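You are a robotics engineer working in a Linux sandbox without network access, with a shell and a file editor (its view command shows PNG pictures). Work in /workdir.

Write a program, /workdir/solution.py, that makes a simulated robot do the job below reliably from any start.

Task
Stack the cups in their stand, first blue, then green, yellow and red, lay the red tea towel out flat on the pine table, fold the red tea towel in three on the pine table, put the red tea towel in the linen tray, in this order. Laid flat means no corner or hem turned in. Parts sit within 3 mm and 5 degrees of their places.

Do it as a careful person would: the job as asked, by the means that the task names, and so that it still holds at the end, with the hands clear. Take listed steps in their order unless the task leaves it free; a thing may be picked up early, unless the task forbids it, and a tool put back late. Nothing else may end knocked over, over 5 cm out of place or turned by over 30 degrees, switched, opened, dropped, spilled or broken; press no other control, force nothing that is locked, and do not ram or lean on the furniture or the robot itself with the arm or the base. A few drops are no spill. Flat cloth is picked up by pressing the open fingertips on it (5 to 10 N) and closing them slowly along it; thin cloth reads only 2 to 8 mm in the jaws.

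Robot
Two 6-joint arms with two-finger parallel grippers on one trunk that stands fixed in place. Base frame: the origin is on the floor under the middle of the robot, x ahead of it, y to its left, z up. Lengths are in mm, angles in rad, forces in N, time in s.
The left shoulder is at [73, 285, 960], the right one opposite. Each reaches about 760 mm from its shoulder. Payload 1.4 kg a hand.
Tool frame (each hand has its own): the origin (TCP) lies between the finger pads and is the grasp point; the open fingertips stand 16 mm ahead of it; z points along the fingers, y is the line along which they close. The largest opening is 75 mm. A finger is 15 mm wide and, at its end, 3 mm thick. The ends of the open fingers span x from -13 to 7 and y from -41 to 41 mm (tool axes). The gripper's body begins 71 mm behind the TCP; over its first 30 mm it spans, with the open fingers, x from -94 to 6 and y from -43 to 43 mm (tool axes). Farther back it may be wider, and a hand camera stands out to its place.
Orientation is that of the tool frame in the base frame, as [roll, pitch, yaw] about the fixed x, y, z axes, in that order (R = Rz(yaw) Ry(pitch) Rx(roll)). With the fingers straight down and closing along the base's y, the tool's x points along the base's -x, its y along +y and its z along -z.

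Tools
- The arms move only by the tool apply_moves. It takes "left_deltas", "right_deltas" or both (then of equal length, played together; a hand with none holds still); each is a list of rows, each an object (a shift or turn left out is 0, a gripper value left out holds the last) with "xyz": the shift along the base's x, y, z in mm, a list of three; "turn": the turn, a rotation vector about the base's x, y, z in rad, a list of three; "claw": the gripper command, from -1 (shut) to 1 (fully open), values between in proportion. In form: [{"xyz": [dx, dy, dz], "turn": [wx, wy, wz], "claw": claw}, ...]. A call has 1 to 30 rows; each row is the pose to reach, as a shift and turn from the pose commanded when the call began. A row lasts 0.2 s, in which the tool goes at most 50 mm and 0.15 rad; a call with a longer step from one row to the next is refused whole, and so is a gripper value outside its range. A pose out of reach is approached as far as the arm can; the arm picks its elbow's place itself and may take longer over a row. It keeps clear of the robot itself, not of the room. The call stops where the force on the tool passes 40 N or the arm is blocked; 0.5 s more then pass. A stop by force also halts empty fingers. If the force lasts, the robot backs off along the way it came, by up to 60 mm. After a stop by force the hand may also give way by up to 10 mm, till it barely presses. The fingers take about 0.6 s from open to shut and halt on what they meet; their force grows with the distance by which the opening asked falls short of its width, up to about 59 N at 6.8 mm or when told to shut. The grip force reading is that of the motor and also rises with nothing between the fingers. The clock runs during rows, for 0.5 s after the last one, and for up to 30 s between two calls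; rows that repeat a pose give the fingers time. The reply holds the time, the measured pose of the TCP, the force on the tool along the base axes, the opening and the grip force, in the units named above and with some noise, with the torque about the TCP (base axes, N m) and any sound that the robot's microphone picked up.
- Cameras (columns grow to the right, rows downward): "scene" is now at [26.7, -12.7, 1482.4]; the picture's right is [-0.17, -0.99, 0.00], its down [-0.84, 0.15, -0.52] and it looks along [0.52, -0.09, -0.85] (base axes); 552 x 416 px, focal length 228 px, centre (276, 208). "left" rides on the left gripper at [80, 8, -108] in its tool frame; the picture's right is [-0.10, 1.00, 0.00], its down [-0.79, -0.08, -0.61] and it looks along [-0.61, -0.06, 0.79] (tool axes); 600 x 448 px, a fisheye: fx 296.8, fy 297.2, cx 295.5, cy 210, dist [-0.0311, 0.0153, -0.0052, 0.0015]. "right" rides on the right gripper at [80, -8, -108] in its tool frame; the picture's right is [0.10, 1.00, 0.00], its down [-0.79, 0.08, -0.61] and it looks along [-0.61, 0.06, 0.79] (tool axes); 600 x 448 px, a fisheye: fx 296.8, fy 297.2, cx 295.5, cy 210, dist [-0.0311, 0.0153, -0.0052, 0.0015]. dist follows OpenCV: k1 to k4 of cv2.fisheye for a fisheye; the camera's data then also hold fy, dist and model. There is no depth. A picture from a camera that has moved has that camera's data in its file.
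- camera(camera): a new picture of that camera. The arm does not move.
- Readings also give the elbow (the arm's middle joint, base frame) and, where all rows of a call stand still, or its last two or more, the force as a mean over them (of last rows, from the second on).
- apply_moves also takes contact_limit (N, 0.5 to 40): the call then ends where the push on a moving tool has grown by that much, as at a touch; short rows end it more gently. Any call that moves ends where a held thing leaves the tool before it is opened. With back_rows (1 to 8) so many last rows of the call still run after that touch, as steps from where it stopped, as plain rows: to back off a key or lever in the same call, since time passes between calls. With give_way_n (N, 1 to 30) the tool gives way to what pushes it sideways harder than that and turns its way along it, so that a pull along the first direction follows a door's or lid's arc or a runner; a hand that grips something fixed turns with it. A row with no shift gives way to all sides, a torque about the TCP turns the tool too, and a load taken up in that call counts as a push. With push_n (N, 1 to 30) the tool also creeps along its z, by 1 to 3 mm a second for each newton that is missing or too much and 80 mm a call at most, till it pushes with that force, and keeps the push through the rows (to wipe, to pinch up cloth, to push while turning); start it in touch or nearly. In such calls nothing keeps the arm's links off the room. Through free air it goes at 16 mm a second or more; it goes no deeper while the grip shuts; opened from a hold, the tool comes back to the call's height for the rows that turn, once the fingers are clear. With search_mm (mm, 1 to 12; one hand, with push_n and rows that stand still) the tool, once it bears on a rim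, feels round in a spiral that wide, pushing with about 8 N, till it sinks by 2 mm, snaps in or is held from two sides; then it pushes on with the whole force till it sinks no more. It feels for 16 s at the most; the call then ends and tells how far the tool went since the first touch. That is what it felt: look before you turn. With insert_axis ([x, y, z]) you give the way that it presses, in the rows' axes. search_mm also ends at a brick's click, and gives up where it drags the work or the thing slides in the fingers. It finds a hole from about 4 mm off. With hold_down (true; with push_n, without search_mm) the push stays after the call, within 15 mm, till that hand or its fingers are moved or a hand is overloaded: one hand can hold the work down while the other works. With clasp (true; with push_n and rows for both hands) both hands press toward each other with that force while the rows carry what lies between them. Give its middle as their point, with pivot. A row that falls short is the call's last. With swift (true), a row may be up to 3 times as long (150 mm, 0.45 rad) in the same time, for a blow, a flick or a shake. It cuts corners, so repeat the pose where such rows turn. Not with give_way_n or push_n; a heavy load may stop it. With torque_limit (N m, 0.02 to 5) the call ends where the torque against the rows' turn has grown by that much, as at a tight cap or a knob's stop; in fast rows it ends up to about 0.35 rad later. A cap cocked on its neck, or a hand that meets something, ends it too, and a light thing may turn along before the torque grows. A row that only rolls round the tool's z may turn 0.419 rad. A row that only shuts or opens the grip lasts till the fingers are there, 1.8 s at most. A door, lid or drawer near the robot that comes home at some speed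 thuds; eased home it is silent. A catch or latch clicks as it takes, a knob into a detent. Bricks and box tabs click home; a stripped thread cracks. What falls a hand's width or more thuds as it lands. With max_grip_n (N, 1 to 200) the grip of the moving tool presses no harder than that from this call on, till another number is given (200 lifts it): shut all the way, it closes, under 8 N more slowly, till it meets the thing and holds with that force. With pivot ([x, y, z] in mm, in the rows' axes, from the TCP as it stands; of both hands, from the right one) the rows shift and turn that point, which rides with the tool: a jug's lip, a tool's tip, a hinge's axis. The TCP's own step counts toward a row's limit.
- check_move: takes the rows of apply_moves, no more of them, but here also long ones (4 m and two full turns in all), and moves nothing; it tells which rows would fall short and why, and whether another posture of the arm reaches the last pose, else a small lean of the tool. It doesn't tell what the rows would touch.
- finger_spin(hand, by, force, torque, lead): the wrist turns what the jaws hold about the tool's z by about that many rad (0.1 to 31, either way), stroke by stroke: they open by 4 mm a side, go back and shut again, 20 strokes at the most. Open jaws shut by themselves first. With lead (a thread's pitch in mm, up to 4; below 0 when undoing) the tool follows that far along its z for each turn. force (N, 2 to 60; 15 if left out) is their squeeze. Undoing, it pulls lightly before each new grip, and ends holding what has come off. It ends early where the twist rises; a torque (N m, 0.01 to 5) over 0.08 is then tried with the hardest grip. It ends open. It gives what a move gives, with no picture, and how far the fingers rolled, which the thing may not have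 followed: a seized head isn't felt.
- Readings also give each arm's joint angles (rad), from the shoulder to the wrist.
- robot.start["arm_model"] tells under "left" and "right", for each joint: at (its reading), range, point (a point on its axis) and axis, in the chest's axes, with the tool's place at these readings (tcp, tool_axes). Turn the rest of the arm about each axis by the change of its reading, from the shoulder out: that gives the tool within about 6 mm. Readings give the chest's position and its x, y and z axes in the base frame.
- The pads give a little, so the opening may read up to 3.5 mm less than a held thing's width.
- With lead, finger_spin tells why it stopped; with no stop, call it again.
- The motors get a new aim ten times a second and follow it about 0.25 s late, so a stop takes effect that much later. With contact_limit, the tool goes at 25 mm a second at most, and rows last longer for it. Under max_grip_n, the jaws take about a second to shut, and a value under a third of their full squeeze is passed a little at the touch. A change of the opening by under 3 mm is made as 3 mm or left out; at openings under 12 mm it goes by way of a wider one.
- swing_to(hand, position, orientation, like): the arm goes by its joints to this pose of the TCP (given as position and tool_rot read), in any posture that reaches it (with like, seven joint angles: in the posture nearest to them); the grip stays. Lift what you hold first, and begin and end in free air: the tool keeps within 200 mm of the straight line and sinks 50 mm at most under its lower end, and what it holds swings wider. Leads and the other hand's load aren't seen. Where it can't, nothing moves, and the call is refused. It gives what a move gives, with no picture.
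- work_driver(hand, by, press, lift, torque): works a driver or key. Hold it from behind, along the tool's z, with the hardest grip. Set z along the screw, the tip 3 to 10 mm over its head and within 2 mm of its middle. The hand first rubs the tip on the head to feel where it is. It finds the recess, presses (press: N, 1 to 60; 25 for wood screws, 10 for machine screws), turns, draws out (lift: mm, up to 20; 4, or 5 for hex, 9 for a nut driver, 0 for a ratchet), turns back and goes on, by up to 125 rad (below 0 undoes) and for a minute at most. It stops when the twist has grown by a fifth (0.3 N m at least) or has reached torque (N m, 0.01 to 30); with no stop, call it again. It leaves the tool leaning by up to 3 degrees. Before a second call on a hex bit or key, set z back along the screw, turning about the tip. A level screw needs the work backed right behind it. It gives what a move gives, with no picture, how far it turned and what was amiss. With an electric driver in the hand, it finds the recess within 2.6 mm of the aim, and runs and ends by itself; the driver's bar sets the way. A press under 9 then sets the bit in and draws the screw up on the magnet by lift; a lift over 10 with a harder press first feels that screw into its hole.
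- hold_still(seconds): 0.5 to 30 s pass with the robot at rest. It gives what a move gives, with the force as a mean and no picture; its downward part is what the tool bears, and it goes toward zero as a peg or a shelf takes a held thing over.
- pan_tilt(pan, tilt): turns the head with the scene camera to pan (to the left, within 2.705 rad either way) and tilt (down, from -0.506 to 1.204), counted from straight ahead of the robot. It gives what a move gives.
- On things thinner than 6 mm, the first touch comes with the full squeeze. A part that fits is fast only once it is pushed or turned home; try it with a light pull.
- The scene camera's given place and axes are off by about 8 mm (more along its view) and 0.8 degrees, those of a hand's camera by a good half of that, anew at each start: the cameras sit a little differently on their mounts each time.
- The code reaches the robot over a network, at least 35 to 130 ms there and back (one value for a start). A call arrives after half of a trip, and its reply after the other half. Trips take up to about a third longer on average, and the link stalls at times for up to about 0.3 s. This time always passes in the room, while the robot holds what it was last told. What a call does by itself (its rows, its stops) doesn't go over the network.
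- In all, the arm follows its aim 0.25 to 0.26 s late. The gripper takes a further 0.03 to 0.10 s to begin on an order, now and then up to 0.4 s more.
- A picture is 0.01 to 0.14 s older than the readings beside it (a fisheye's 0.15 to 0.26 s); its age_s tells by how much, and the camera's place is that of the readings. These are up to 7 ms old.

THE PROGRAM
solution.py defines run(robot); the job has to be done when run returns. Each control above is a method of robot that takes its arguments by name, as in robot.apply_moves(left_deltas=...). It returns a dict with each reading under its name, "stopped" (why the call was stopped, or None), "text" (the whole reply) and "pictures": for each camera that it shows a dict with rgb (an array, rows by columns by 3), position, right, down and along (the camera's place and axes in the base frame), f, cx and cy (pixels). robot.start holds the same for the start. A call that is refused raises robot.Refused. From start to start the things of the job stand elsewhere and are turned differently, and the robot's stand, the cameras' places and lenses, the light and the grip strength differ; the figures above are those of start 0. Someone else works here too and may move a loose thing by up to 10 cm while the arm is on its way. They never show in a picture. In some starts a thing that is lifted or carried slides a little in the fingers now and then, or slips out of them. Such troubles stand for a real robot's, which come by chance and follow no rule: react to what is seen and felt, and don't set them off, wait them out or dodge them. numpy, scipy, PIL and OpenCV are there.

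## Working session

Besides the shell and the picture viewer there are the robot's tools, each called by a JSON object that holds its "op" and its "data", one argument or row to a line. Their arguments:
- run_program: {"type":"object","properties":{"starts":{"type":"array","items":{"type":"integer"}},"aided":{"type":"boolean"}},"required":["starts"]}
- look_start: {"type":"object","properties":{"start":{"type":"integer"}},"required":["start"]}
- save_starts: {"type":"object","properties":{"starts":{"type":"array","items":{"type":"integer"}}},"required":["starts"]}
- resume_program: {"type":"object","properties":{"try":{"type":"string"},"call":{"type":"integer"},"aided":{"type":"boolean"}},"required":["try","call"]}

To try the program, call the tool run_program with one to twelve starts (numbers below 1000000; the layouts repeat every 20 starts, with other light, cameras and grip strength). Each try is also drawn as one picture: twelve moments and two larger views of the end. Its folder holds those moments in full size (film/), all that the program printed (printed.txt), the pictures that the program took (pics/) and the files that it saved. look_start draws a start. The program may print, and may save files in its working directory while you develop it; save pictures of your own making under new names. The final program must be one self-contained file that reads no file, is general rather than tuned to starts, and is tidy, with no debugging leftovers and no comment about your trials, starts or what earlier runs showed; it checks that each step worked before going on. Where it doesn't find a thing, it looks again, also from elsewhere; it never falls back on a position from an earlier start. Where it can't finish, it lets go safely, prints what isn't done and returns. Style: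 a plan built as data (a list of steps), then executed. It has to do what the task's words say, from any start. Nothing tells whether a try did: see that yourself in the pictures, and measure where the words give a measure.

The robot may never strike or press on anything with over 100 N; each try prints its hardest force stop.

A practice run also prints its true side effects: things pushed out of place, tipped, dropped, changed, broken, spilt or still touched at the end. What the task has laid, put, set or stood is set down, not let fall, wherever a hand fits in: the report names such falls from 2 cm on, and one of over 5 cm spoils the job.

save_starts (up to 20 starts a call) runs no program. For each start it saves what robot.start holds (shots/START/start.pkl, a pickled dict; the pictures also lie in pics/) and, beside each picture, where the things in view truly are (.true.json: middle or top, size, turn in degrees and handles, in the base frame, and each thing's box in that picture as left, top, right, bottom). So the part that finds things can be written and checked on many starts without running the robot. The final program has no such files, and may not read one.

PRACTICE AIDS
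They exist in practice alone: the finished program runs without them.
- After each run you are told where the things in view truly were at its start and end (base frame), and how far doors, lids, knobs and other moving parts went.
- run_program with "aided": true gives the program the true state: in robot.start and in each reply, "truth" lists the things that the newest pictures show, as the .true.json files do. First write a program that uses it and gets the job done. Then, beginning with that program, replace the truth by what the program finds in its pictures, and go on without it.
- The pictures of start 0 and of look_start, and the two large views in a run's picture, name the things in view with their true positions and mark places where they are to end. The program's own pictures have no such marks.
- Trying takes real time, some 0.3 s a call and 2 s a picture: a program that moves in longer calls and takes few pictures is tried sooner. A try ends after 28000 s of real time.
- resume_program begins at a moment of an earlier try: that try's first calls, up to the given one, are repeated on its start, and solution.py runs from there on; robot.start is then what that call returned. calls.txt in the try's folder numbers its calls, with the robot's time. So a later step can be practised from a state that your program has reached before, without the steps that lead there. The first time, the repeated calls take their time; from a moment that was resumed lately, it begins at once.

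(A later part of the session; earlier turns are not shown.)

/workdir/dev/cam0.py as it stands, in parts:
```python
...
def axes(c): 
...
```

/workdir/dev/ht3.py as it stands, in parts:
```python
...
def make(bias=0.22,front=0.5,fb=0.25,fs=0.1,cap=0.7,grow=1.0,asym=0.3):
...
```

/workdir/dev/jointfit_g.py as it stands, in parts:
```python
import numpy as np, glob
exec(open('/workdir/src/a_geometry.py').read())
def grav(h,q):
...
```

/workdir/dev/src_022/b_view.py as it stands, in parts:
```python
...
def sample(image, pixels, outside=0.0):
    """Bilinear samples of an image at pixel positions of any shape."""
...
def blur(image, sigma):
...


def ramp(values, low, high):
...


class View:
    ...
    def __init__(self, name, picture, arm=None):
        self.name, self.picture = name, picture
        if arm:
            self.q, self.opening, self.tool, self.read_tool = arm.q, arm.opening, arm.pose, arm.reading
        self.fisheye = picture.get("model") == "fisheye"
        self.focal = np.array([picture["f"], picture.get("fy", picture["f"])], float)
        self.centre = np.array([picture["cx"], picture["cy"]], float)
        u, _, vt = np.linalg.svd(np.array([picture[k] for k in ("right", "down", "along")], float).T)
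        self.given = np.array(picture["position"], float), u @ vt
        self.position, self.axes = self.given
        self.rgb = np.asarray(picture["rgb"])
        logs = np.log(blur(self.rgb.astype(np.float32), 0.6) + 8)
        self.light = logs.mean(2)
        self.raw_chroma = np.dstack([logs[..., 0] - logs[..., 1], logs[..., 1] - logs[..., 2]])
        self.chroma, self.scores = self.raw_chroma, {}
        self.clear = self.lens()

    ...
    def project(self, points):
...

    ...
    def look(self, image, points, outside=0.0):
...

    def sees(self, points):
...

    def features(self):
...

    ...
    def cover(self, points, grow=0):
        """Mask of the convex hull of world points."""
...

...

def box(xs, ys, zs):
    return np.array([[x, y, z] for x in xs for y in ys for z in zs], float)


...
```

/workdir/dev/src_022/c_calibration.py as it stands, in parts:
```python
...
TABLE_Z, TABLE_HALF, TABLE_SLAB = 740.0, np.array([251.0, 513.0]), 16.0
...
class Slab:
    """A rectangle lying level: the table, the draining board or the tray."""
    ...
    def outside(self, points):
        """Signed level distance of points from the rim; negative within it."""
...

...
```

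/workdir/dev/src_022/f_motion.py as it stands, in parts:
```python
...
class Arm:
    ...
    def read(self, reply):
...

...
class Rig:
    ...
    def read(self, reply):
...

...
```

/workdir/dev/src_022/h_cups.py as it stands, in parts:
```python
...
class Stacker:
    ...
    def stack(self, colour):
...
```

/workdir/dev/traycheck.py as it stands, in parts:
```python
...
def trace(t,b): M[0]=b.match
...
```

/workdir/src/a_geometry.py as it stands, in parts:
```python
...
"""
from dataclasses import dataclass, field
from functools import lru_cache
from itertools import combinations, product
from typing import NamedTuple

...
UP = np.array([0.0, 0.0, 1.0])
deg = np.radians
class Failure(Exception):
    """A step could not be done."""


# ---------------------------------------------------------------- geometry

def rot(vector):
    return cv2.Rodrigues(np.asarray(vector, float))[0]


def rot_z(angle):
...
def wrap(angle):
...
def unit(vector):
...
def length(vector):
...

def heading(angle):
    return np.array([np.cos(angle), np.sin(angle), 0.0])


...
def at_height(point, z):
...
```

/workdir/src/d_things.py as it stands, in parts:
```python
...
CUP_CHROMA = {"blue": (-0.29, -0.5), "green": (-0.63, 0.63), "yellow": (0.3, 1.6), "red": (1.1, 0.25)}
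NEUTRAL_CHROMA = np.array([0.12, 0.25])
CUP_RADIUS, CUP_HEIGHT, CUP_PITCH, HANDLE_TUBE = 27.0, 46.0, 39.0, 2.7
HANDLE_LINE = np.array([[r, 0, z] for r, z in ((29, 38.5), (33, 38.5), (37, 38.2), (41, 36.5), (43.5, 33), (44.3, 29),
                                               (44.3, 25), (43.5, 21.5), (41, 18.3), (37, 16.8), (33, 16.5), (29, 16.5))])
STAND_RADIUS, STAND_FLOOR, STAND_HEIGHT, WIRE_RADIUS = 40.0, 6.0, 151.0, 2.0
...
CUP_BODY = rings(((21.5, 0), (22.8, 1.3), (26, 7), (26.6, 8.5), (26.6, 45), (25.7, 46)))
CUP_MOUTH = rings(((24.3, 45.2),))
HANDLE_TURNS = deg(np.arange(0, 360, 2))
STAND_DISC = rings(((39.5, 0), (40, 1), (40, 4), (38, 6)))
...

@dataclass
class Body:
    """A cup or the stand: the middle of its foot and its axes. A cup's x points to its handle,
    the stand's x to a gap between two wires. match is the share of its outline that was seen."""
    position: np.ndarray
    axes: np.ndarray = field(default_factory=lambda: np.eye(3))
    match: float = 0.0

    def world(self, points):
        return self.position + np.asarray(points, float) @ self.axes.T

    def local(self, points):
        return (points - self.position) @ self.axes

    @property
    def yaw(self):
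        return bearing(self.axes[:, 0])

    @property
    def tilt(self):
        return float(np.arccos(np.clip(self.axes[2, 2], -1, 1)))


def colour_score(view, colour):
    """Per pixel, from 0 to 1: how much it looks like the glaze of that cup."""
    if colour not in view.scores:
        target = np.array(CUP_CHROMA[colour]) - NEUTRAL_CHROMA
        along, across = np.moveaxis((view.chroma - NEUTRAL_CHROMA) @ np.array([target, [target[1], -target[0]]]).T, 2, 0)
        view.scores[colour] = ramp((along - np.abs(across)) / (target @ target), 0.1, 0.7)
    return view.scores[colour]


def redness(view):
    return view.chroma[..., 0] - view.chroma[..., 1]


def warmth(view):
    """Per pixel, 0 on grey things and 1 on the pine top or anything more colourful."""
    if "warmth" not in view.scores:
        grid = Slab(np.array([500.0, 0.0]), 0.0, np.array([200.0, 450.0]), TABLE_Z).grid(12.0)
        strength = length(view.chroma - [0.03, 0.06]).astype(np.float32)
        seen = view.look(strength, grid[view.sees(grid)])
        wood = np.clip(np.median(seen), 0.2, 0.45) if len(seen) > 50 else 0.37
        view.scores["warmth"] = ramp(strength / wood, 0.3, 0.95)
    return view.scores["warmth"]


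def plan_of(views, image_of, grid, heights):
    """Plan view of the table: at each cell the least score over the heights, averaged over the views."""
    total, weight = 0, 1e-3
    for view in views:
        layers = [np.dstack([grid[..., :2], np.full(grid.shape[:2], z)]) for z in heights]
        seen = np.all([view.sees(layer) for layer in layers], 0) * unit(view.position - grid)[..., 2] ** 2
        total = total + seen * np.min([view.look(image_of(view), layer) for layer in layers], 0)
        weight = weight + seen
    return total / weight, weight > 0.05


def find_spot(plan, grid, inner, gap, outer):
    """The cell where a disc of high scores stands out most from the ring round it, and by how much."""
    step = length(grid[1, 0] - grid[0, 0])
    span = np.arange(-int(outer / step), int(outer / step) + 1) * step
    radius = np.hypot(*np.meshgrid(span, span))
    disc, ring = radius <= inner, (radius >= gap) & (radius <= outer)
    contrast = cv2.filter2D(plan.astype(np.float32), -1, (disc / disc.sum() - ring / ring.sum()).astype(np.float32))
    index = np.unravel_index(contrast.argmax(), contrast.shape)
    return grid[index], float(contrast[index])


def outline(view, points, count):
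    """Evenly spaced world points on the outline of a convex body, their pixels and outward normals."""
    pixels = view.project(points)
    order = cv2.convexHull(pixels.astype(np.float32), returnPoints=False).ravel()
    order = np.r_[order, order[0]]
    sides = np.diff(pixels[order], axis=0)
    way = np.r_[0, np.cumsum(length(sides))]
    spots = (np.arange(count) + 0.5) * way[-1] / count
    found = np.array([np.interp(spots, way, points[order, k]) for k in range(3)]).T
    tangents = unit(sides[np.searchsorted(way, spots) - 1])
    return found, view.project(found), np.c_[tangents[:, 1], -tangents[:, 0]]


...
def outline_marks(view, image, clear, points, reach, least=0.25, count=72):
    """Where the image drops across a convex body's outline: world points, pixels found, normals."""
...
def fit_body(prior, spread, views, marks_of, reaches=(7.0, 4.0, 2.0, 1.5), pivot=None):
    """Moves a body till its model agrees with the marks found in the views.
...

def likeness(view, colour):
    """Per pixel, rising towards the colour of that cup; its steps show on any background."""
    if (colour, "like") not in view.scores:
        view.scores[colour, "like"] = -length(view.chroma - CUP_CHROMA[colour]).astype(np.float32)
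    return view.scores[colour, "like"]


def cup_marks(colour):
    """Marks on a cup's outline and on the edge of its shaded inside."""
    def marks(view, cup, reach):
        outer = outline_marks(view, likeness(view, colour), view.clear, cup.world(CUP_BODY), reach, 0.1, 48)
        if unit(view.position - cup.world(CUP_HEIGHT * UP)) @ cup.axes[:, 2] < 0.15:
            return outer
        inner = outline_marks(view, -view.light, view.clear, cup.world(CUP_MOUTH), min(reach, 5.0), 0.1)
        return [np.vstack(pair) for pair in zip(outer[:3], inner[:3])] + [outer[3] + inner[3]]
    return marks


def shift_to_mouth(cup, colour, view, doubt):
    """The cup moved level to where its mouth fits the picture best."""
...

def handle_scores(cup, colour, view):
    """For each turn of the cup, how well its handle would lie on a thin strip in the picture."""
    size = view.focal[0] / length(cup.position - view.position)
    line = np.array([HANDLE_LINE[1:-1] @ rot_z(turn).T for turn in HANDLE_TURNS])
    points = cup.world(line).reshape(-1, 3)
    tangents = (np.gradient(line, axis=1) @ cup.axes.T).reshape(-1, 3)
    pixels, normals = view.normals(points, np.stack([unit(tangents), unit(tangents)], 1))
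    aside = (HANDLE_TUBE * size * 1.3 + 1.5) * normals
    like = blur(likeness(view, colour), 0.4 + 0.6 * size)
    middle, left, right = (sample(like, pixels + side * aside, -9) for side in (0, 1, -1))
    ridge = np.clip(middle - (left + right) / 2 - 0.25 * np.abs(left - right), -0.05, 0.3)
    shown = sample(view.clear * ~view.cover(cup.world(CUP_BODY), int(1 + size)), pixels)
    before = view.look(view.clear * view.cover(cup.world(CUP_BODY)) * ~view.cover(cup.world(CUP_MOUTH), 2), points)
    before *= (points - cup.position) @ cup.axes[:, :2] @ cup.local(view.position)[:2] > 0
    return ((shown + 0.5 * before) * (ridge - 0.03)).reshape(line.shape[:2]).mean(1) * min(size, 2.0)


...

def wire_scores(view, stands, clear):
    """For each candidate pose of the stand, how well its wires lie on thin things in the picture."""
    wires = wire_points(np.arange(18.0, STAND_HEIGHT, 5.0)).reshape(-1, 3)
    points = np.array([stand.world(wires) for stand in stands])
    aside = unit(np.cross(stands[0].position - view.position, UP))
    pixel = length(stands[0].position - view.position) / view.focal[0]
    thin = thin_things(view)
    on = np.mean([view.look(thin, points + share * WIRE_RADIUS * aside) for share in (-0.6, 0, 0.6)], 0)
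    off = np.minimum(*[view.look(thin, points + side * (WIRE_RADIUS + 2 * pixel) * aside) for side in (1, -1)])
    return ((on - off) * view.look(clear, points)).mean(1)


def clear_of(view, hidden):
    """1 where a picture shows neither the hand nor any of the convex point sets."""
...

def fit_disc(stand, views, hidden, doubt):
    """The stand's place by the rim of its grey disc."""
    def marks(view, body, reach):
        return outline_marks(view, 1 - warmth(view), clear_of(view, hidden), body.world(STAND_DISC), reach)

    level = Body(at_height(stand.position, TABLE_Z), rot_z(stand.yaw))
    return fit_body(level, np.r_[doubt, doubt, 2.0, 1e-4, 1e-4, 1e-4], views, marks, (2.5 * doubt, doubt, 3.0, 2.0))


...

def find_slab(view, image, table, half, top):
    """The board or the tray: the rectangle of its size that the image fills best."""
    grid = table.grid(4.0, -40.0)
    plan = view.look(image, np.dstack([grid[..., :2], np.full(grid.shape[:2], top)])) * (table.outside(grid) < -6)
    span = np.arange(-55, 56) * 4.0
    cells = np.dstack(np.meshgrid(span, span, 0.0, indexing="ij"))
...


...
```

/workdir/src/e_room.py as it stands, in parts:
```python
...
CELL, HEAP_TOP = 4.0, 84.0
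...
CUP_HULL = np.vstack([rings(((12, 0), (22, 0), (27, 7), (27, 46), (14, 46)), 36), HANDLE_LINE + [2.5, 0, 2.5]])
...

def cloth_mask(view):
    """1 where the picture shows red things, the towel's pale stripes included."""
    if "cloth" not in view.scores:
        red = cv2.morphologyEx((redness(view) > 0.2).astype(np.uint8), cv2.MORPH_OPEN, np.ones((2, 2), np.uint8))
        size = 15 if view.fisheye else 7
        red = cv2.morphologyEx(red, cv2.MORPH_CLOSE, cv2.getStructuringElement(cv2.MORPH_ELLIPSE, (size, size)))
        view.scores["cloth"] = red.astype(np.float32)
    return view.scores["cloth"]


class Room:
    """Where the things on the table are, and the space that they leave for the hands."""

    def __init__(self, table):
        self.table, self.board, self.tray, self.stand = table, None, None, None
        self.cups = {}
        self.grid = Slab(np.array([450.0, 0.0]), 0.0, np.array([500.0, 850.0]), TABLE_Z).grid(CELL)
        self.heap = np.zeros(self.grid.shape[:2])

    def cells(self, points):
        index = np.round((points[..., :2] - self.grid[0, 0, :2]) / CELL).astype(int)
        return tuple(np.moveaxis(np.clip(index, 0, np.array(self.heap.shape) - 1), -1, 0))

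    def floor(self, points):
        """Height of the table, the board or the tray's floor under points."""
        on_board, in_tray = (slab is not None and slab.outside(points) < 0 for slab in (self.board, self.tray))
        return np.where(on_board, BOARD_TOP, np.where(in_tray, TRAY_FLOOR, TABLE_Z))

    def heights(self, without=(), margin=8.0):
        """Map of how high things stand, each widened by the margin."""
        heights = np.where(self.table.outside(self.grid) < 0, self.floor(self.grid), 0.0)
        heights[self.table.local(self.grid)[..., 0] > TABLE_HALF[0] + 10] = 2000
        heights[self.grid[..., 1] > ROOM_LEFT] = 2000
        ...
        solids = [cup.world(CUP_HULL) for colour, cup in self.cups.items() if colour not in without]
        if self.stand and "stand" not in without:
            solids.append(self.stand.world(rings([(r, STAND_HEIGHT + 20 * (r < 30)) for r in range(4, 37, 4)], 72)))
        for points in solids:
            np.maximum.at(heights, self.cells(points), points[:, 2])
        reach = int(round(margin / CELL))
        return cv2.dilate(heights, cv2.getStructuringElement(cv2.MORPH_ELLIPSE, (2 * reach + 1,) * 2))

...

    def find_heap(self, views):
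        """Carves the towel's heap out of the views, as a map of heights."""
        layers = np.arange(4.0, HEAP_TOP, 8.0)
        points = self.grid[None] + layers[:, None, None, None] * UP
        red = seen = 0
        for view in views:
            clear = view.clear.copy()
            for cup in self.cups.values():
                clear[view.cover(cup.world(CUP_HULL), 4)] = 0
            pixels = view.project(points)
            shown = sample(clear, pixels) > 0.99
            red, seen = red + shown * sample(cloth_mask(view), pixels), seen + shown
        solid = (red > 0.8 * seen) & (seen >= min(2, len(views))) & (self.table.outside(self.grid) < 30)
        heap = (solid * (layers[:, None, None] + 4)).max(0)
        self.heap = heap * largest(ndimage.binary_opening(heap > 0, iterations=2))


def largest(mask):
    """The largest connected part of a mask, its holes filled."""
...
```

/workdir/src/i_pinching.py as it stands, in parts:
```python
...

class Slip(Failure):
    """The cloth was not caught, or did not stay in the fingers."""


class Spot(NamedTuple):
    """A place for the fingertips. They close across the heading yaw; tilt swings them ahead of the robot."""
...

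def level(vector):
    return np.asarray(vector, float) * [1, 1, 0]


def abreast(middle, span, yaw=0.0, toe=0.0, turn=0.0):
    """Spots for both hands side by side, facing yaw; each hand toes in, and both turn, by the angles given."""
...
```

View /workdir/view/m.png

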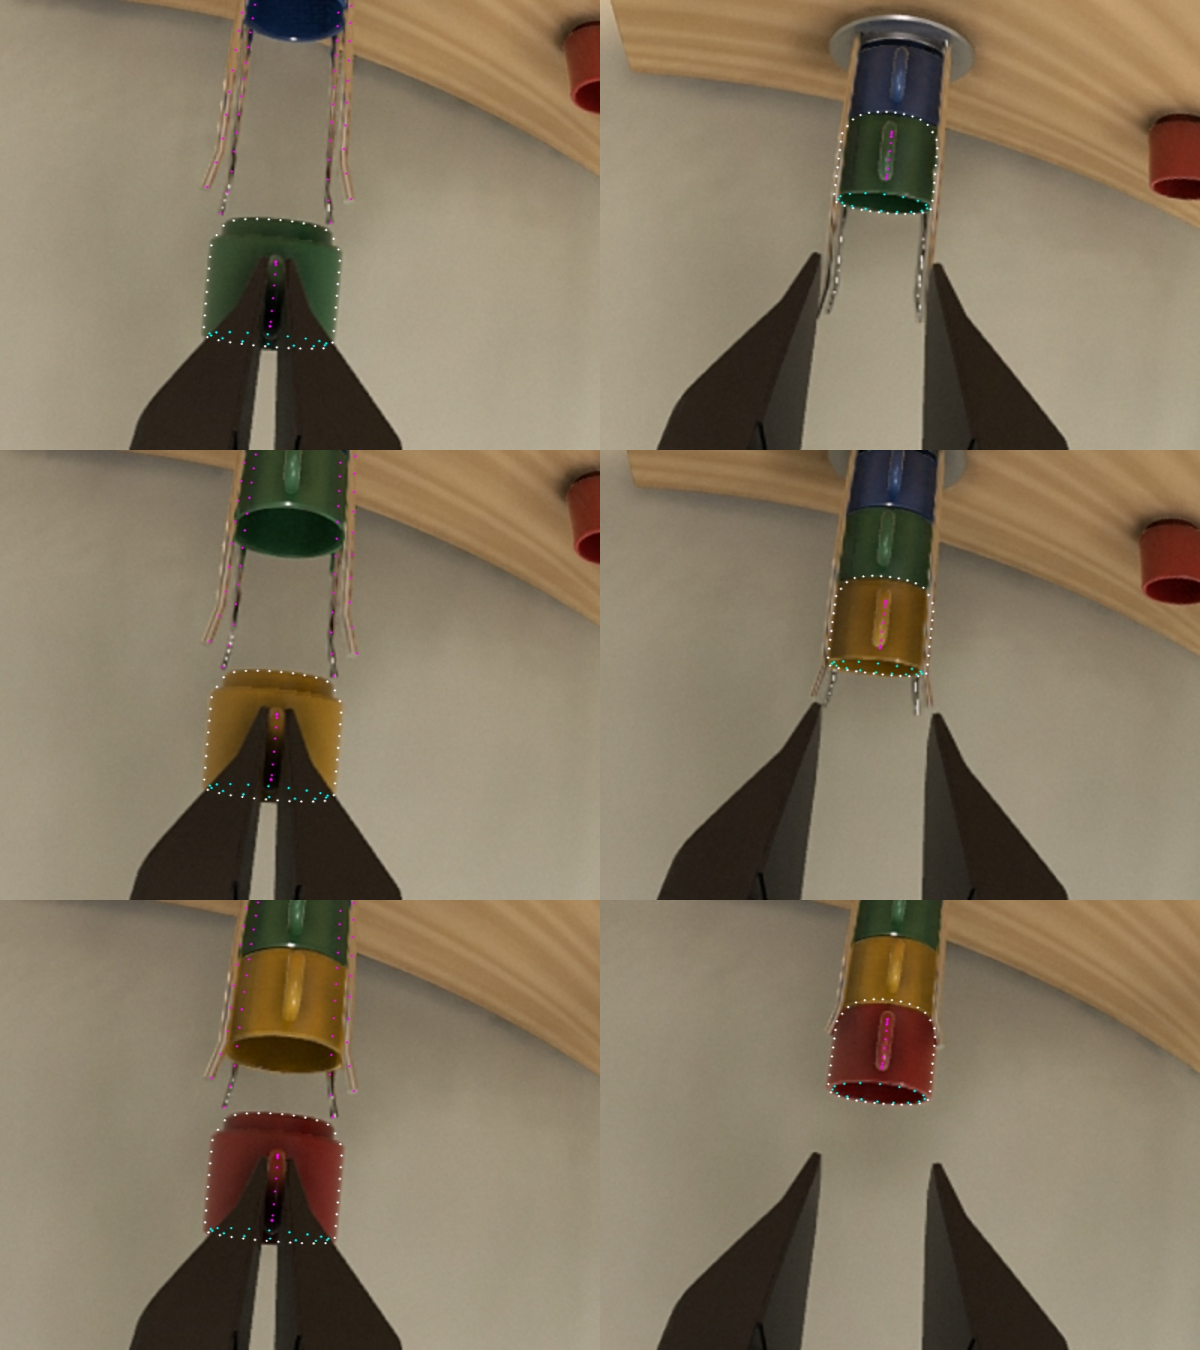

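```bash
cd /workdir; cp -r src src_bak_030; python3 - <<'E'
import re
def sub(path, old, new, count=1):
    s=open(path).read(); assert old in s,(path,old[:60]); open(path,'w').write(s.replace(old,new) if count==0 else s.replace(old,new,count))
A,B,C,D,E_,I='src/a_geometry.py','src/b_view.py','src/c_calibration.py','src/d_things.py','src/e_room.py','src/i_pinching.py'
sub(A,'from dataclasses import dataclass, field\nfrom functools import lru_cache','from dataclasses import dataclass, field, replace\nfrom functools import lru_cache, partial, wraps')
sub(A,'from typing import NamedTuple','from typing import Callable, NamedTuple')
sub(A,'''    """A step could not be done."""
''','''    """A step could not be done."""


class Slip(Failure):
    """A thing was not where it was thought to be, or did not stay in the fingers; worth another try."""
''')
sub(I,'''class Slip(Failure):
    """The cloth was not caught, or did not stay in the fingers."""


''','')
sub(I,'''def level(vector):
    return np.asarray(vector, float) * [1, 1, 0]


''','')
sub(A,'''def heading(angle):''','''def level(vector):
    return np.asarray(vector, float) * [1, 1, 0]


def heading(angle):''')
# views keep only their newest derived images
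sub(B,'''        self.raw_chroma = np.dstack([logs[..., 0] - logs[..., 1], logs[..., 1] - logs[..., 2]])
        self.chroma, self.scores = self.raw_chroma, {}
''','''        self.chroma = np.dstack([logs[..., 0] - logs[..., 1], logs[..., 1] - logs[..., 2]])
        self.derived = {}
''')
sub(B,'''def box(xs, ys, zs):''','''def derived(make):
    """Lets a view keep the last two images that were made from it."""
    @wraps(make)
    def image(view, *options):
        if (make, options) not in view.derived:
            view.derived = dict([*view.derived.items(), ((make, options), make(view, *options).astype(np.float32))][-2:])
        return view.derived[make, options]
    return image


def box(xs, ys, zs):''')
sub(C,'raw_chroma','chroma',0)
sub(C,'''        view.chroma, view.scores = view.chroma - self.tint[view.name], {}
''','''        view.chroma -= self.tint[view.name]
''')
sub(E_,'''def cloth_mask(view):
    """1 where the picture shows red things, the towel's pale stripes included."""
    if "cloth" not in view.scores:
        red = cv2.morphologyEx((redness(view) > 0.2).astype(np.uint8), cv2.MORPH_OPEN, np.ones((2, 2), np.uint8))
        size = 15 if view.fisheye else 7
        red = cv2.morphologyEx(red, cv2.MORPH_CLOSE, cv2.getStructuringElement(cv2.MORPH_ELLIPSE, (size, size)))
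        view.scores["cloth"] = red.astype(np.float32)
    return view.scores["cloth"]
''','''def cloth_mask(view):
    """1 where the picture shows red things, the towel's pale stripes included."""
    red = cv2.morphologyEx((redness(view) > 0.2).astype(np.float32), cv2.MORPH_OPEN, np.ones((2, 2), np.uint8))
    size = 15 if view.fisheye else 7
    return cv2.morphologyEx(red, cv2.MORPH_CLOSE, cv2.getStructuringElement(cv2.MORPH_ELLIPSE, (size, size)))
''')
s=open(D).read()
def block(s,start,end,new):
    i=s.index(start); j=s.index(end,i); return s[:i]+new+s[j:]
s=block(s,'def colour_score(view, colour):','def redness(view):','''@dataclass
class Cup(Body):
    """votes holds, for each of HANDLE_TURNS about the cup's axis, the evidence that the handle is there."""
    votes: np.ndarray = field(default_factory=lambda: np.zeros(len(HANDLE_TURNS)))

    def voted(self, scores):
        """The cup turned to its handle, with new evidence added to the faded old."""
        votes = self.votes / max(self.votes.max() / 0.6, 1) + ndimage.gaussian_filter1d(scores, 1.5, mode="wrap")
        best = votes.argmax()
        return replace(self, axes=self.axes @ rot_z(HANDLE_TURNS[best]), votes=np.roll(votes, -best))

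    @property
    def sure(self):
        return self.votes[0] - self.votes[np.abs(wrap(HANDLE_TURNS)) > deg(30)].max() > 0.15


@derived
def colour_score(view, colour):
    """Per pixel, from 0 to 1: how much it looks like the glaze of that cup."""
    target = np.array(CUP_CHROMA[colour]) - NEUTRAL_CHROMA
    along, across = np.moveaxis((view.chroma - NEUTRAL_CHROMA) @ np.array([target, [target[1], -target[0]]]).T, 2, 0)
    return ramp((along - np.abs(across)) / (target @ target), 0.1, 0.7)


''')
s=block(s,'def warmth(view):','def plan_of(','''@derived
def greyness(view):
    """Per pixel, 1 on grey things and 0 on the pine top or anything more colourful."""
    grid = Slab(np.array([500.0, 0.0]), 0.0, np.array([200.0, 450.0]), TABLE_Z).grid(12.0)
    strength = length(view.chroma - [0.03, 0.06]).astype(np.float32)
    seen = view.look(strength, grid[view.sees(grid)])
    wood = np.clip(np.median(seen), 0.2, 0.45) if len(seen) > 50 else 0.37
    return 1 - ramp(strength / wood, 0.3, 0.95)


''')
s=s.replace('1 - warmth(view)','greyness(view)').replace('lambda view: greyness(view)','greyness')
s=block(s,'def find_spot(','def outline(view','''def find_spots(plan, grid, inner, gap, outer):
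    """Up to three cells where a disc of high scores stands out from the ring round it, the clearest first."""
    step = length(grid[1, 0] - grid[0, 0])
    span = np.arange(-int(outer / step), int(outer / step) + 1) * step
    radius = np.hypot(*np.meshgrid(span, span))
    disc, ring = radius <= inner, (radius >= gap) & (radius <= outer)
    contrast = cv2.filter2D(plan.astype(np.float32), -1, (disc / disc.sum() - ring / ring.sum()).astype(np.float32))
    peaks = (contrast > 0.15) & (contrast == ndimage.maximum_filter(contrast, len(span) // 2))
    return grid[peaks][np.argsort(-contrast[peaks])][:3]


''')
s=block(s,'def likeness(view, colour):','def cup_marks(','''@derived
def likeness(view, colour):
    """Per pixel, rising towards the colour of that cup; its steps show on any background."""
    return -length(view.chroma - CUP_CHROMA[colour])


''')
s=block(s,'def handle_scores(','def wire_scores(','''def handle_scores(cup, view):
    """For each turn of the cup, how well its handle would lie on a thin strip in the picture:
    one of the wall's colour beside the cup, or one of any shade in front of it."""
    size = view.focal[0] / length(cup.position - view.position)
    line = np.array([HANDLE_LINE[1:-1] @ rot_z(turn).T for turn in HANDLE_TURNS])
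    points = cup.world(line).reshape(-1, 3)
    tangents = unit(np.gradient(line, axis=1) @ cup.axes.T).reshape(-1, 3)
    pixels, normals = view.normals(points, np.stack([tangents, tangents], 1))
    image = blur(view.features(), 0.3 + 0.5 * size)
    body = view.cover(cup.world(CUP_BODY))
    wall = body & ~view.cover(cup.world(CUP_MOUTH), 2)
    glaze = np.median(image[wall if wall.sum() > 20 else body], 0)
    middle, left, right = (sample(image, pixels + side * (1.3 * HANDLE_TUBE * size + 1.5) * normals) for side in (0, 1, -1))
    ridge, way = middle - (left + right) / 2, glaze - (left + right) / 2
    beside = ((ridge * unit(way)).sum(1) - 0.3 * np.abs(((left - right) * unit(way)).sum(1))) / np.maximum(length(way), 0.25)
    before = 10 * length(ridge) - 3 * length(left - right)
    is_beside = sample(view.clear * ~view.cover(cup.world(CUP_BODY), int(1 + size)), pixels)
    is_before = sample(view.clear * ndimage.binary_erosion(wall, np.ones((3, 3))), pixels)
    is_before *= cup.local(points)[:, :2] @ cup.local(view.position)[:2] > 0
    scores = is_beside * (np.clip(beside, 0, 0.7) - 0.17) + 0.5 * is_before * (np.clip(before, 0, 0.7) - 0.25)
    return scores.reshape(line.shape[:2]).mean(1) * min(size, 2.0)


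def fit_cup(cup, colour, view, doubt, tilt=0.06):
    """A cup's pose in one view, searched round the given one; its turn is kept."""
    cup = shift_to_mouth(cup, colour, view, doubt)
    spread = np.r_[4.0, 4.0, 3.0, tilt, tilt, 1e-4]
    return fit_body(cup, spread, [view], cup_marks(colour), (3.0, 2.0, 1.5), CUP_HEIGHT * UP)


def cup_at(spot, colour, views):
    """The cup that the hands' views show near a spot, or None."""
    rough = Body(at_height(spot, TABLE_Z + 3))
    fits = [(view, fit_cup(rough, colour, view, 14.0)) for view in views
            if view.fisheye and view.sees(rough.world(CUP_BODY)).mean() > 0.8]
    match = np.percentile([cup.match for _, cup in fits] or [0], 65)
    trace("cup_at", colour, spot, match, np.sort([cup.match for _, cup in fits]).round(2).tolist())
    if match < 0.6:
        return None
    fits = [(view, cup) for view, cup in fits if cup.match > 0.4]
    weights = [length(view.position - rough.position) ** -4 for view, _ in fits]
    mouth = np.average([cup.world(CUP_HEIGHT * UP) for _, cup in fits], 0, weights)
    axis = unit(np.average([cup.axes[:, 2] for _, cup in fits], 0, weights))
    cup = Cup(mouth - CUP_HEIGHT * axis, rot(np.cross(UP, axis)), match)
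    return cup.voted(sum(handle_scores(fit, view) for view, fit in fits))


def find_cup(colour, views, table):
    """A cup anywhere on the table, or None."""
    grid = table.grid(4.0, -30.0)
    plan, _ = plan_of(views, lambda view: colour_score(view, colour), grid, TABLE_Z + np.array([36, 48]))
    return next(filter(None, (cup_at(spot, colour, views) for spot in find_spots(plan, grid, 24, 38, 52))), None)


def wall_fill(view, colour, places):
    """For each place of a cup's foot, how much of the wall that faces the camera has that cup's colour."""
    toward = CUP_RADIUS * unit(level(view.position - places))
    return np.mean([view.look(colour_score(view, colour), places + toward @ rot_z(turn) + z * UP)
                    for turn, z in product((-0.9, -0.3, 0.3, 0.9), (12, 24, 36))], 0)


def seat_height(storey):
    return STAND_FLOOR + CUP_PITCH * storey


def find_pile(views, table, colours):
    """Where cups of these colours stand one in another, or None."""
    grid = table.grid(3.0, 10.0)
    plan = np.mean([sum(wall_fill(view, colour, grid + seat_height(storey) * UP) for storey, colour in enumerate(colours))
                    for view in views], 0) / len(colours)
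    trace("pile", plan.max(), grid[plan > 0.9 * plan.max()].mean(0))
    return grid[plan > 0.9 * plan.max()].mean(0) if plan.max() > 0.2 + 0.2 / len(views) else None


@derived
def thin_things(view):
    """Per pixel, from 0 to 1: how much it stands out from the broad background, as a wire does."""
    off = blur(np.log(view.rgb + np.float32(8)) - np.log(cv2.medianBlur(view.rgb, 25) + np.float32(8)), 0.7)
    contrast = np.abs(off.mean(2)) + 1.5 * np.abs(off[..., 0] - off[..., 2])
    return ramp(cv2.morphologyEx(contrast, cv2.MORPH_CLOSE, np.ones((1, 3))), 0.05, 0.3)


''')
s=block(s,'def fit_disc(','def find_slab(','''def fit_disc(stand, view, hidden):
    """The stand's place by the rim of its grey disc."""
    clear = clear_of(view, hidden)

    def marks(view, body, reach):
        return outline_marks(view, greyness(view), clear, body.world(STAND_DISC), reach)

    return fit_body(stand, np.r_[6.0, 6.0, 2.0, 1e-4, 1e-4, 1e-4], [view], marks, (15.0, 6.0, 3.0, 2.0))


def stand_spots(views, table, colours):
    """Where the stand may be: under the pile of these cups or, without any, at a grey disc."""
    if colours:
        return [spot for spot in [find_pile(views, table, colours)] if spot is not None]
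    grid = table.grid(3.0, 8.0)
    plan, seen = plan_of(views, greyness, grid, [TABLE_Z + STAND_FLOOR])
    return find_spots(plan * seen, grid, 38, 45, 60)


def stand_at(spot, views, hidden, storeys):
    """The stand that the hands' views show near a spot, with so many cups in it; or None."""
    rough = Body(at_height(spot, TABLE_Z))
    views = [view for view in views if view.fisheye and view.sees(rough.world(STAND_DISC)).mean() > 0.7]
    views = sorted(views, key=lambda view: length(view.position - rough.position))[:5]
    pile = [rough.world(CUP_BODY + seat_height(storey) * UP) for storey in range(storeys)]
    fits = [fit_disc(rough, view, hidden + pile) for view in views]
    trace("stand_at", spot, *fits)
    if not fits or np.median([fit.match for fit in fits]) < 0.4:
        return None
    turns = deg(np.arange(0, 90, 1.5))
    scores = sum(wire_scores(view, [Body(fit.position, rot_z(turn)) for turn in turns], clear_of(view, hidden))
                 for view, fit in zip(views, fits))
    turn = turns[ndimage.gaussian_filter1d(scores, 1.5, mode="wrap").argmax()]
    return Body(np.median([fit.position for fit in fits], 0), rot_z(turn), np.median([fit.match for fit in fits]))


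def find_stand(views, table, hidden, colours):
    """The stand anywhere on the table, or None."""
    spots = stand_spots(views, table, colours)
    return next(filter(None, (stand_at(spot, views, hidden, len(colours)) for spot in spots)), None)


''')
open(D,'w').write(s)

s=open(E_).read()
s=block(s,'class Room:','    def cells(','''class Room:
    """Where the things on the table are, and the space that they leave for the hands.

    cups holds the loose cups; stacked tells, for those in the stand, the gap that the handle is in."""

    def __init__(self, table):
        self.table, self.board, self.tray, self.stand = table, None, None, None
        self.cups, self.stacked = {}, {}
        self.grid = Slab(np.array([450.0, 0.0]), 0.0, np.array([500.0, 850.0]), TABLE_Z).grid(CELL)
        self.heap = np.zeros(self.grid.shape[:2])

    def seat(self, gap, height):
        """A cup on the stand's axis with its handle in the given gap between the wires."""
        return Body(at_height(self.stand.position, TABLE_Z + height), rot_z(self.stand.yaw + gap * np.pi / 2))

    def pile(self):
        return {colour: self.seat(gap, seat_height(storey)) for storey, (colour, gap) in enumerate(self.stacked.items())}

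    def all_cups(self):
        return {**self.cups, **self.pile()}

''')
s=block(s,'    def heights(','        heights = np.where(self.table','''    def heights(self, without=(), margin=8.0, wary=False):
        """Map of how high things stand, each widened by the margin; with wary, wherever the stand
        may have been moved to counts as taken."""
''')
s=block(s,'        if self.stand and "stand" not in without:','        for points in solids','''        if self.stand and "stand" not in without:
            solids += [cup.world(CUP_HULL) for cup in self.pile().values()]
            near = length(level(self.grid - self.stand.position)) < (STAND_RADIUS + 100 if wary else STAND_RADIUS - 2)
            heights[near] = np.maximum(heights[near], TABLE_Z + max(STAND_HEIGHT, seat_height(len(self.stacked)) + 7))
''')
s=block(s,'    def find_heap(','def largest(','''    def find_heap(self, views):
        """Carves the towel's heap out of the views, as a map of heights."""
        layers, on_table = np.arange(4.0, HEAP_TOP, 8.0), self.table.outside(self.grid) < 30
        red, seen = np.zeros((2, len(layers), on_table.sum()))
        for view in views:
            clear, cloth = clear_of(view, [cup.world(CUP_HULL) for cup in self.all_cups().values()]), cloth_mask(view)
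            for index, height in enumerate(layers):
                pixels = view.project(self.grid[on_table] + height * UP)
                shown = sample(clear, pixels) > 0.99
                red[index] += shown * sample(cloth, pixels)
                seen[index] += shown
        self.heap[:] = 0
        self.heap[on_table] = (((red > 0.8 * seen) & (seen >= 2)) * (layers[:, None] + 4)).max(0)
        self.heap *= largest(ndimage.binary_opening(self.heap > 0, iterations=2))


''')
open(E_,'w').write(s)
E
grep -n "scores\b" src/*.py | grep "view\.\|self\.scores"; grep -n "warmth" src/*.py
```

```text
src/c_calibration.py:91:    warmth = view.chroma.sum(2)
src/c_calibration.py:92:    wood = np.median(view.look(warmth, grid[view.sees(grid)])) if view.sees(grid).any() else 0.0
src/c_calibration.py:96:    warmth = blur(np.minimum(warmth, wood + 0.1), 0.7)
src/c_calibration.py:97:    drop = sample(warmth, probes - width) - sample(warmth, probes + width)
```

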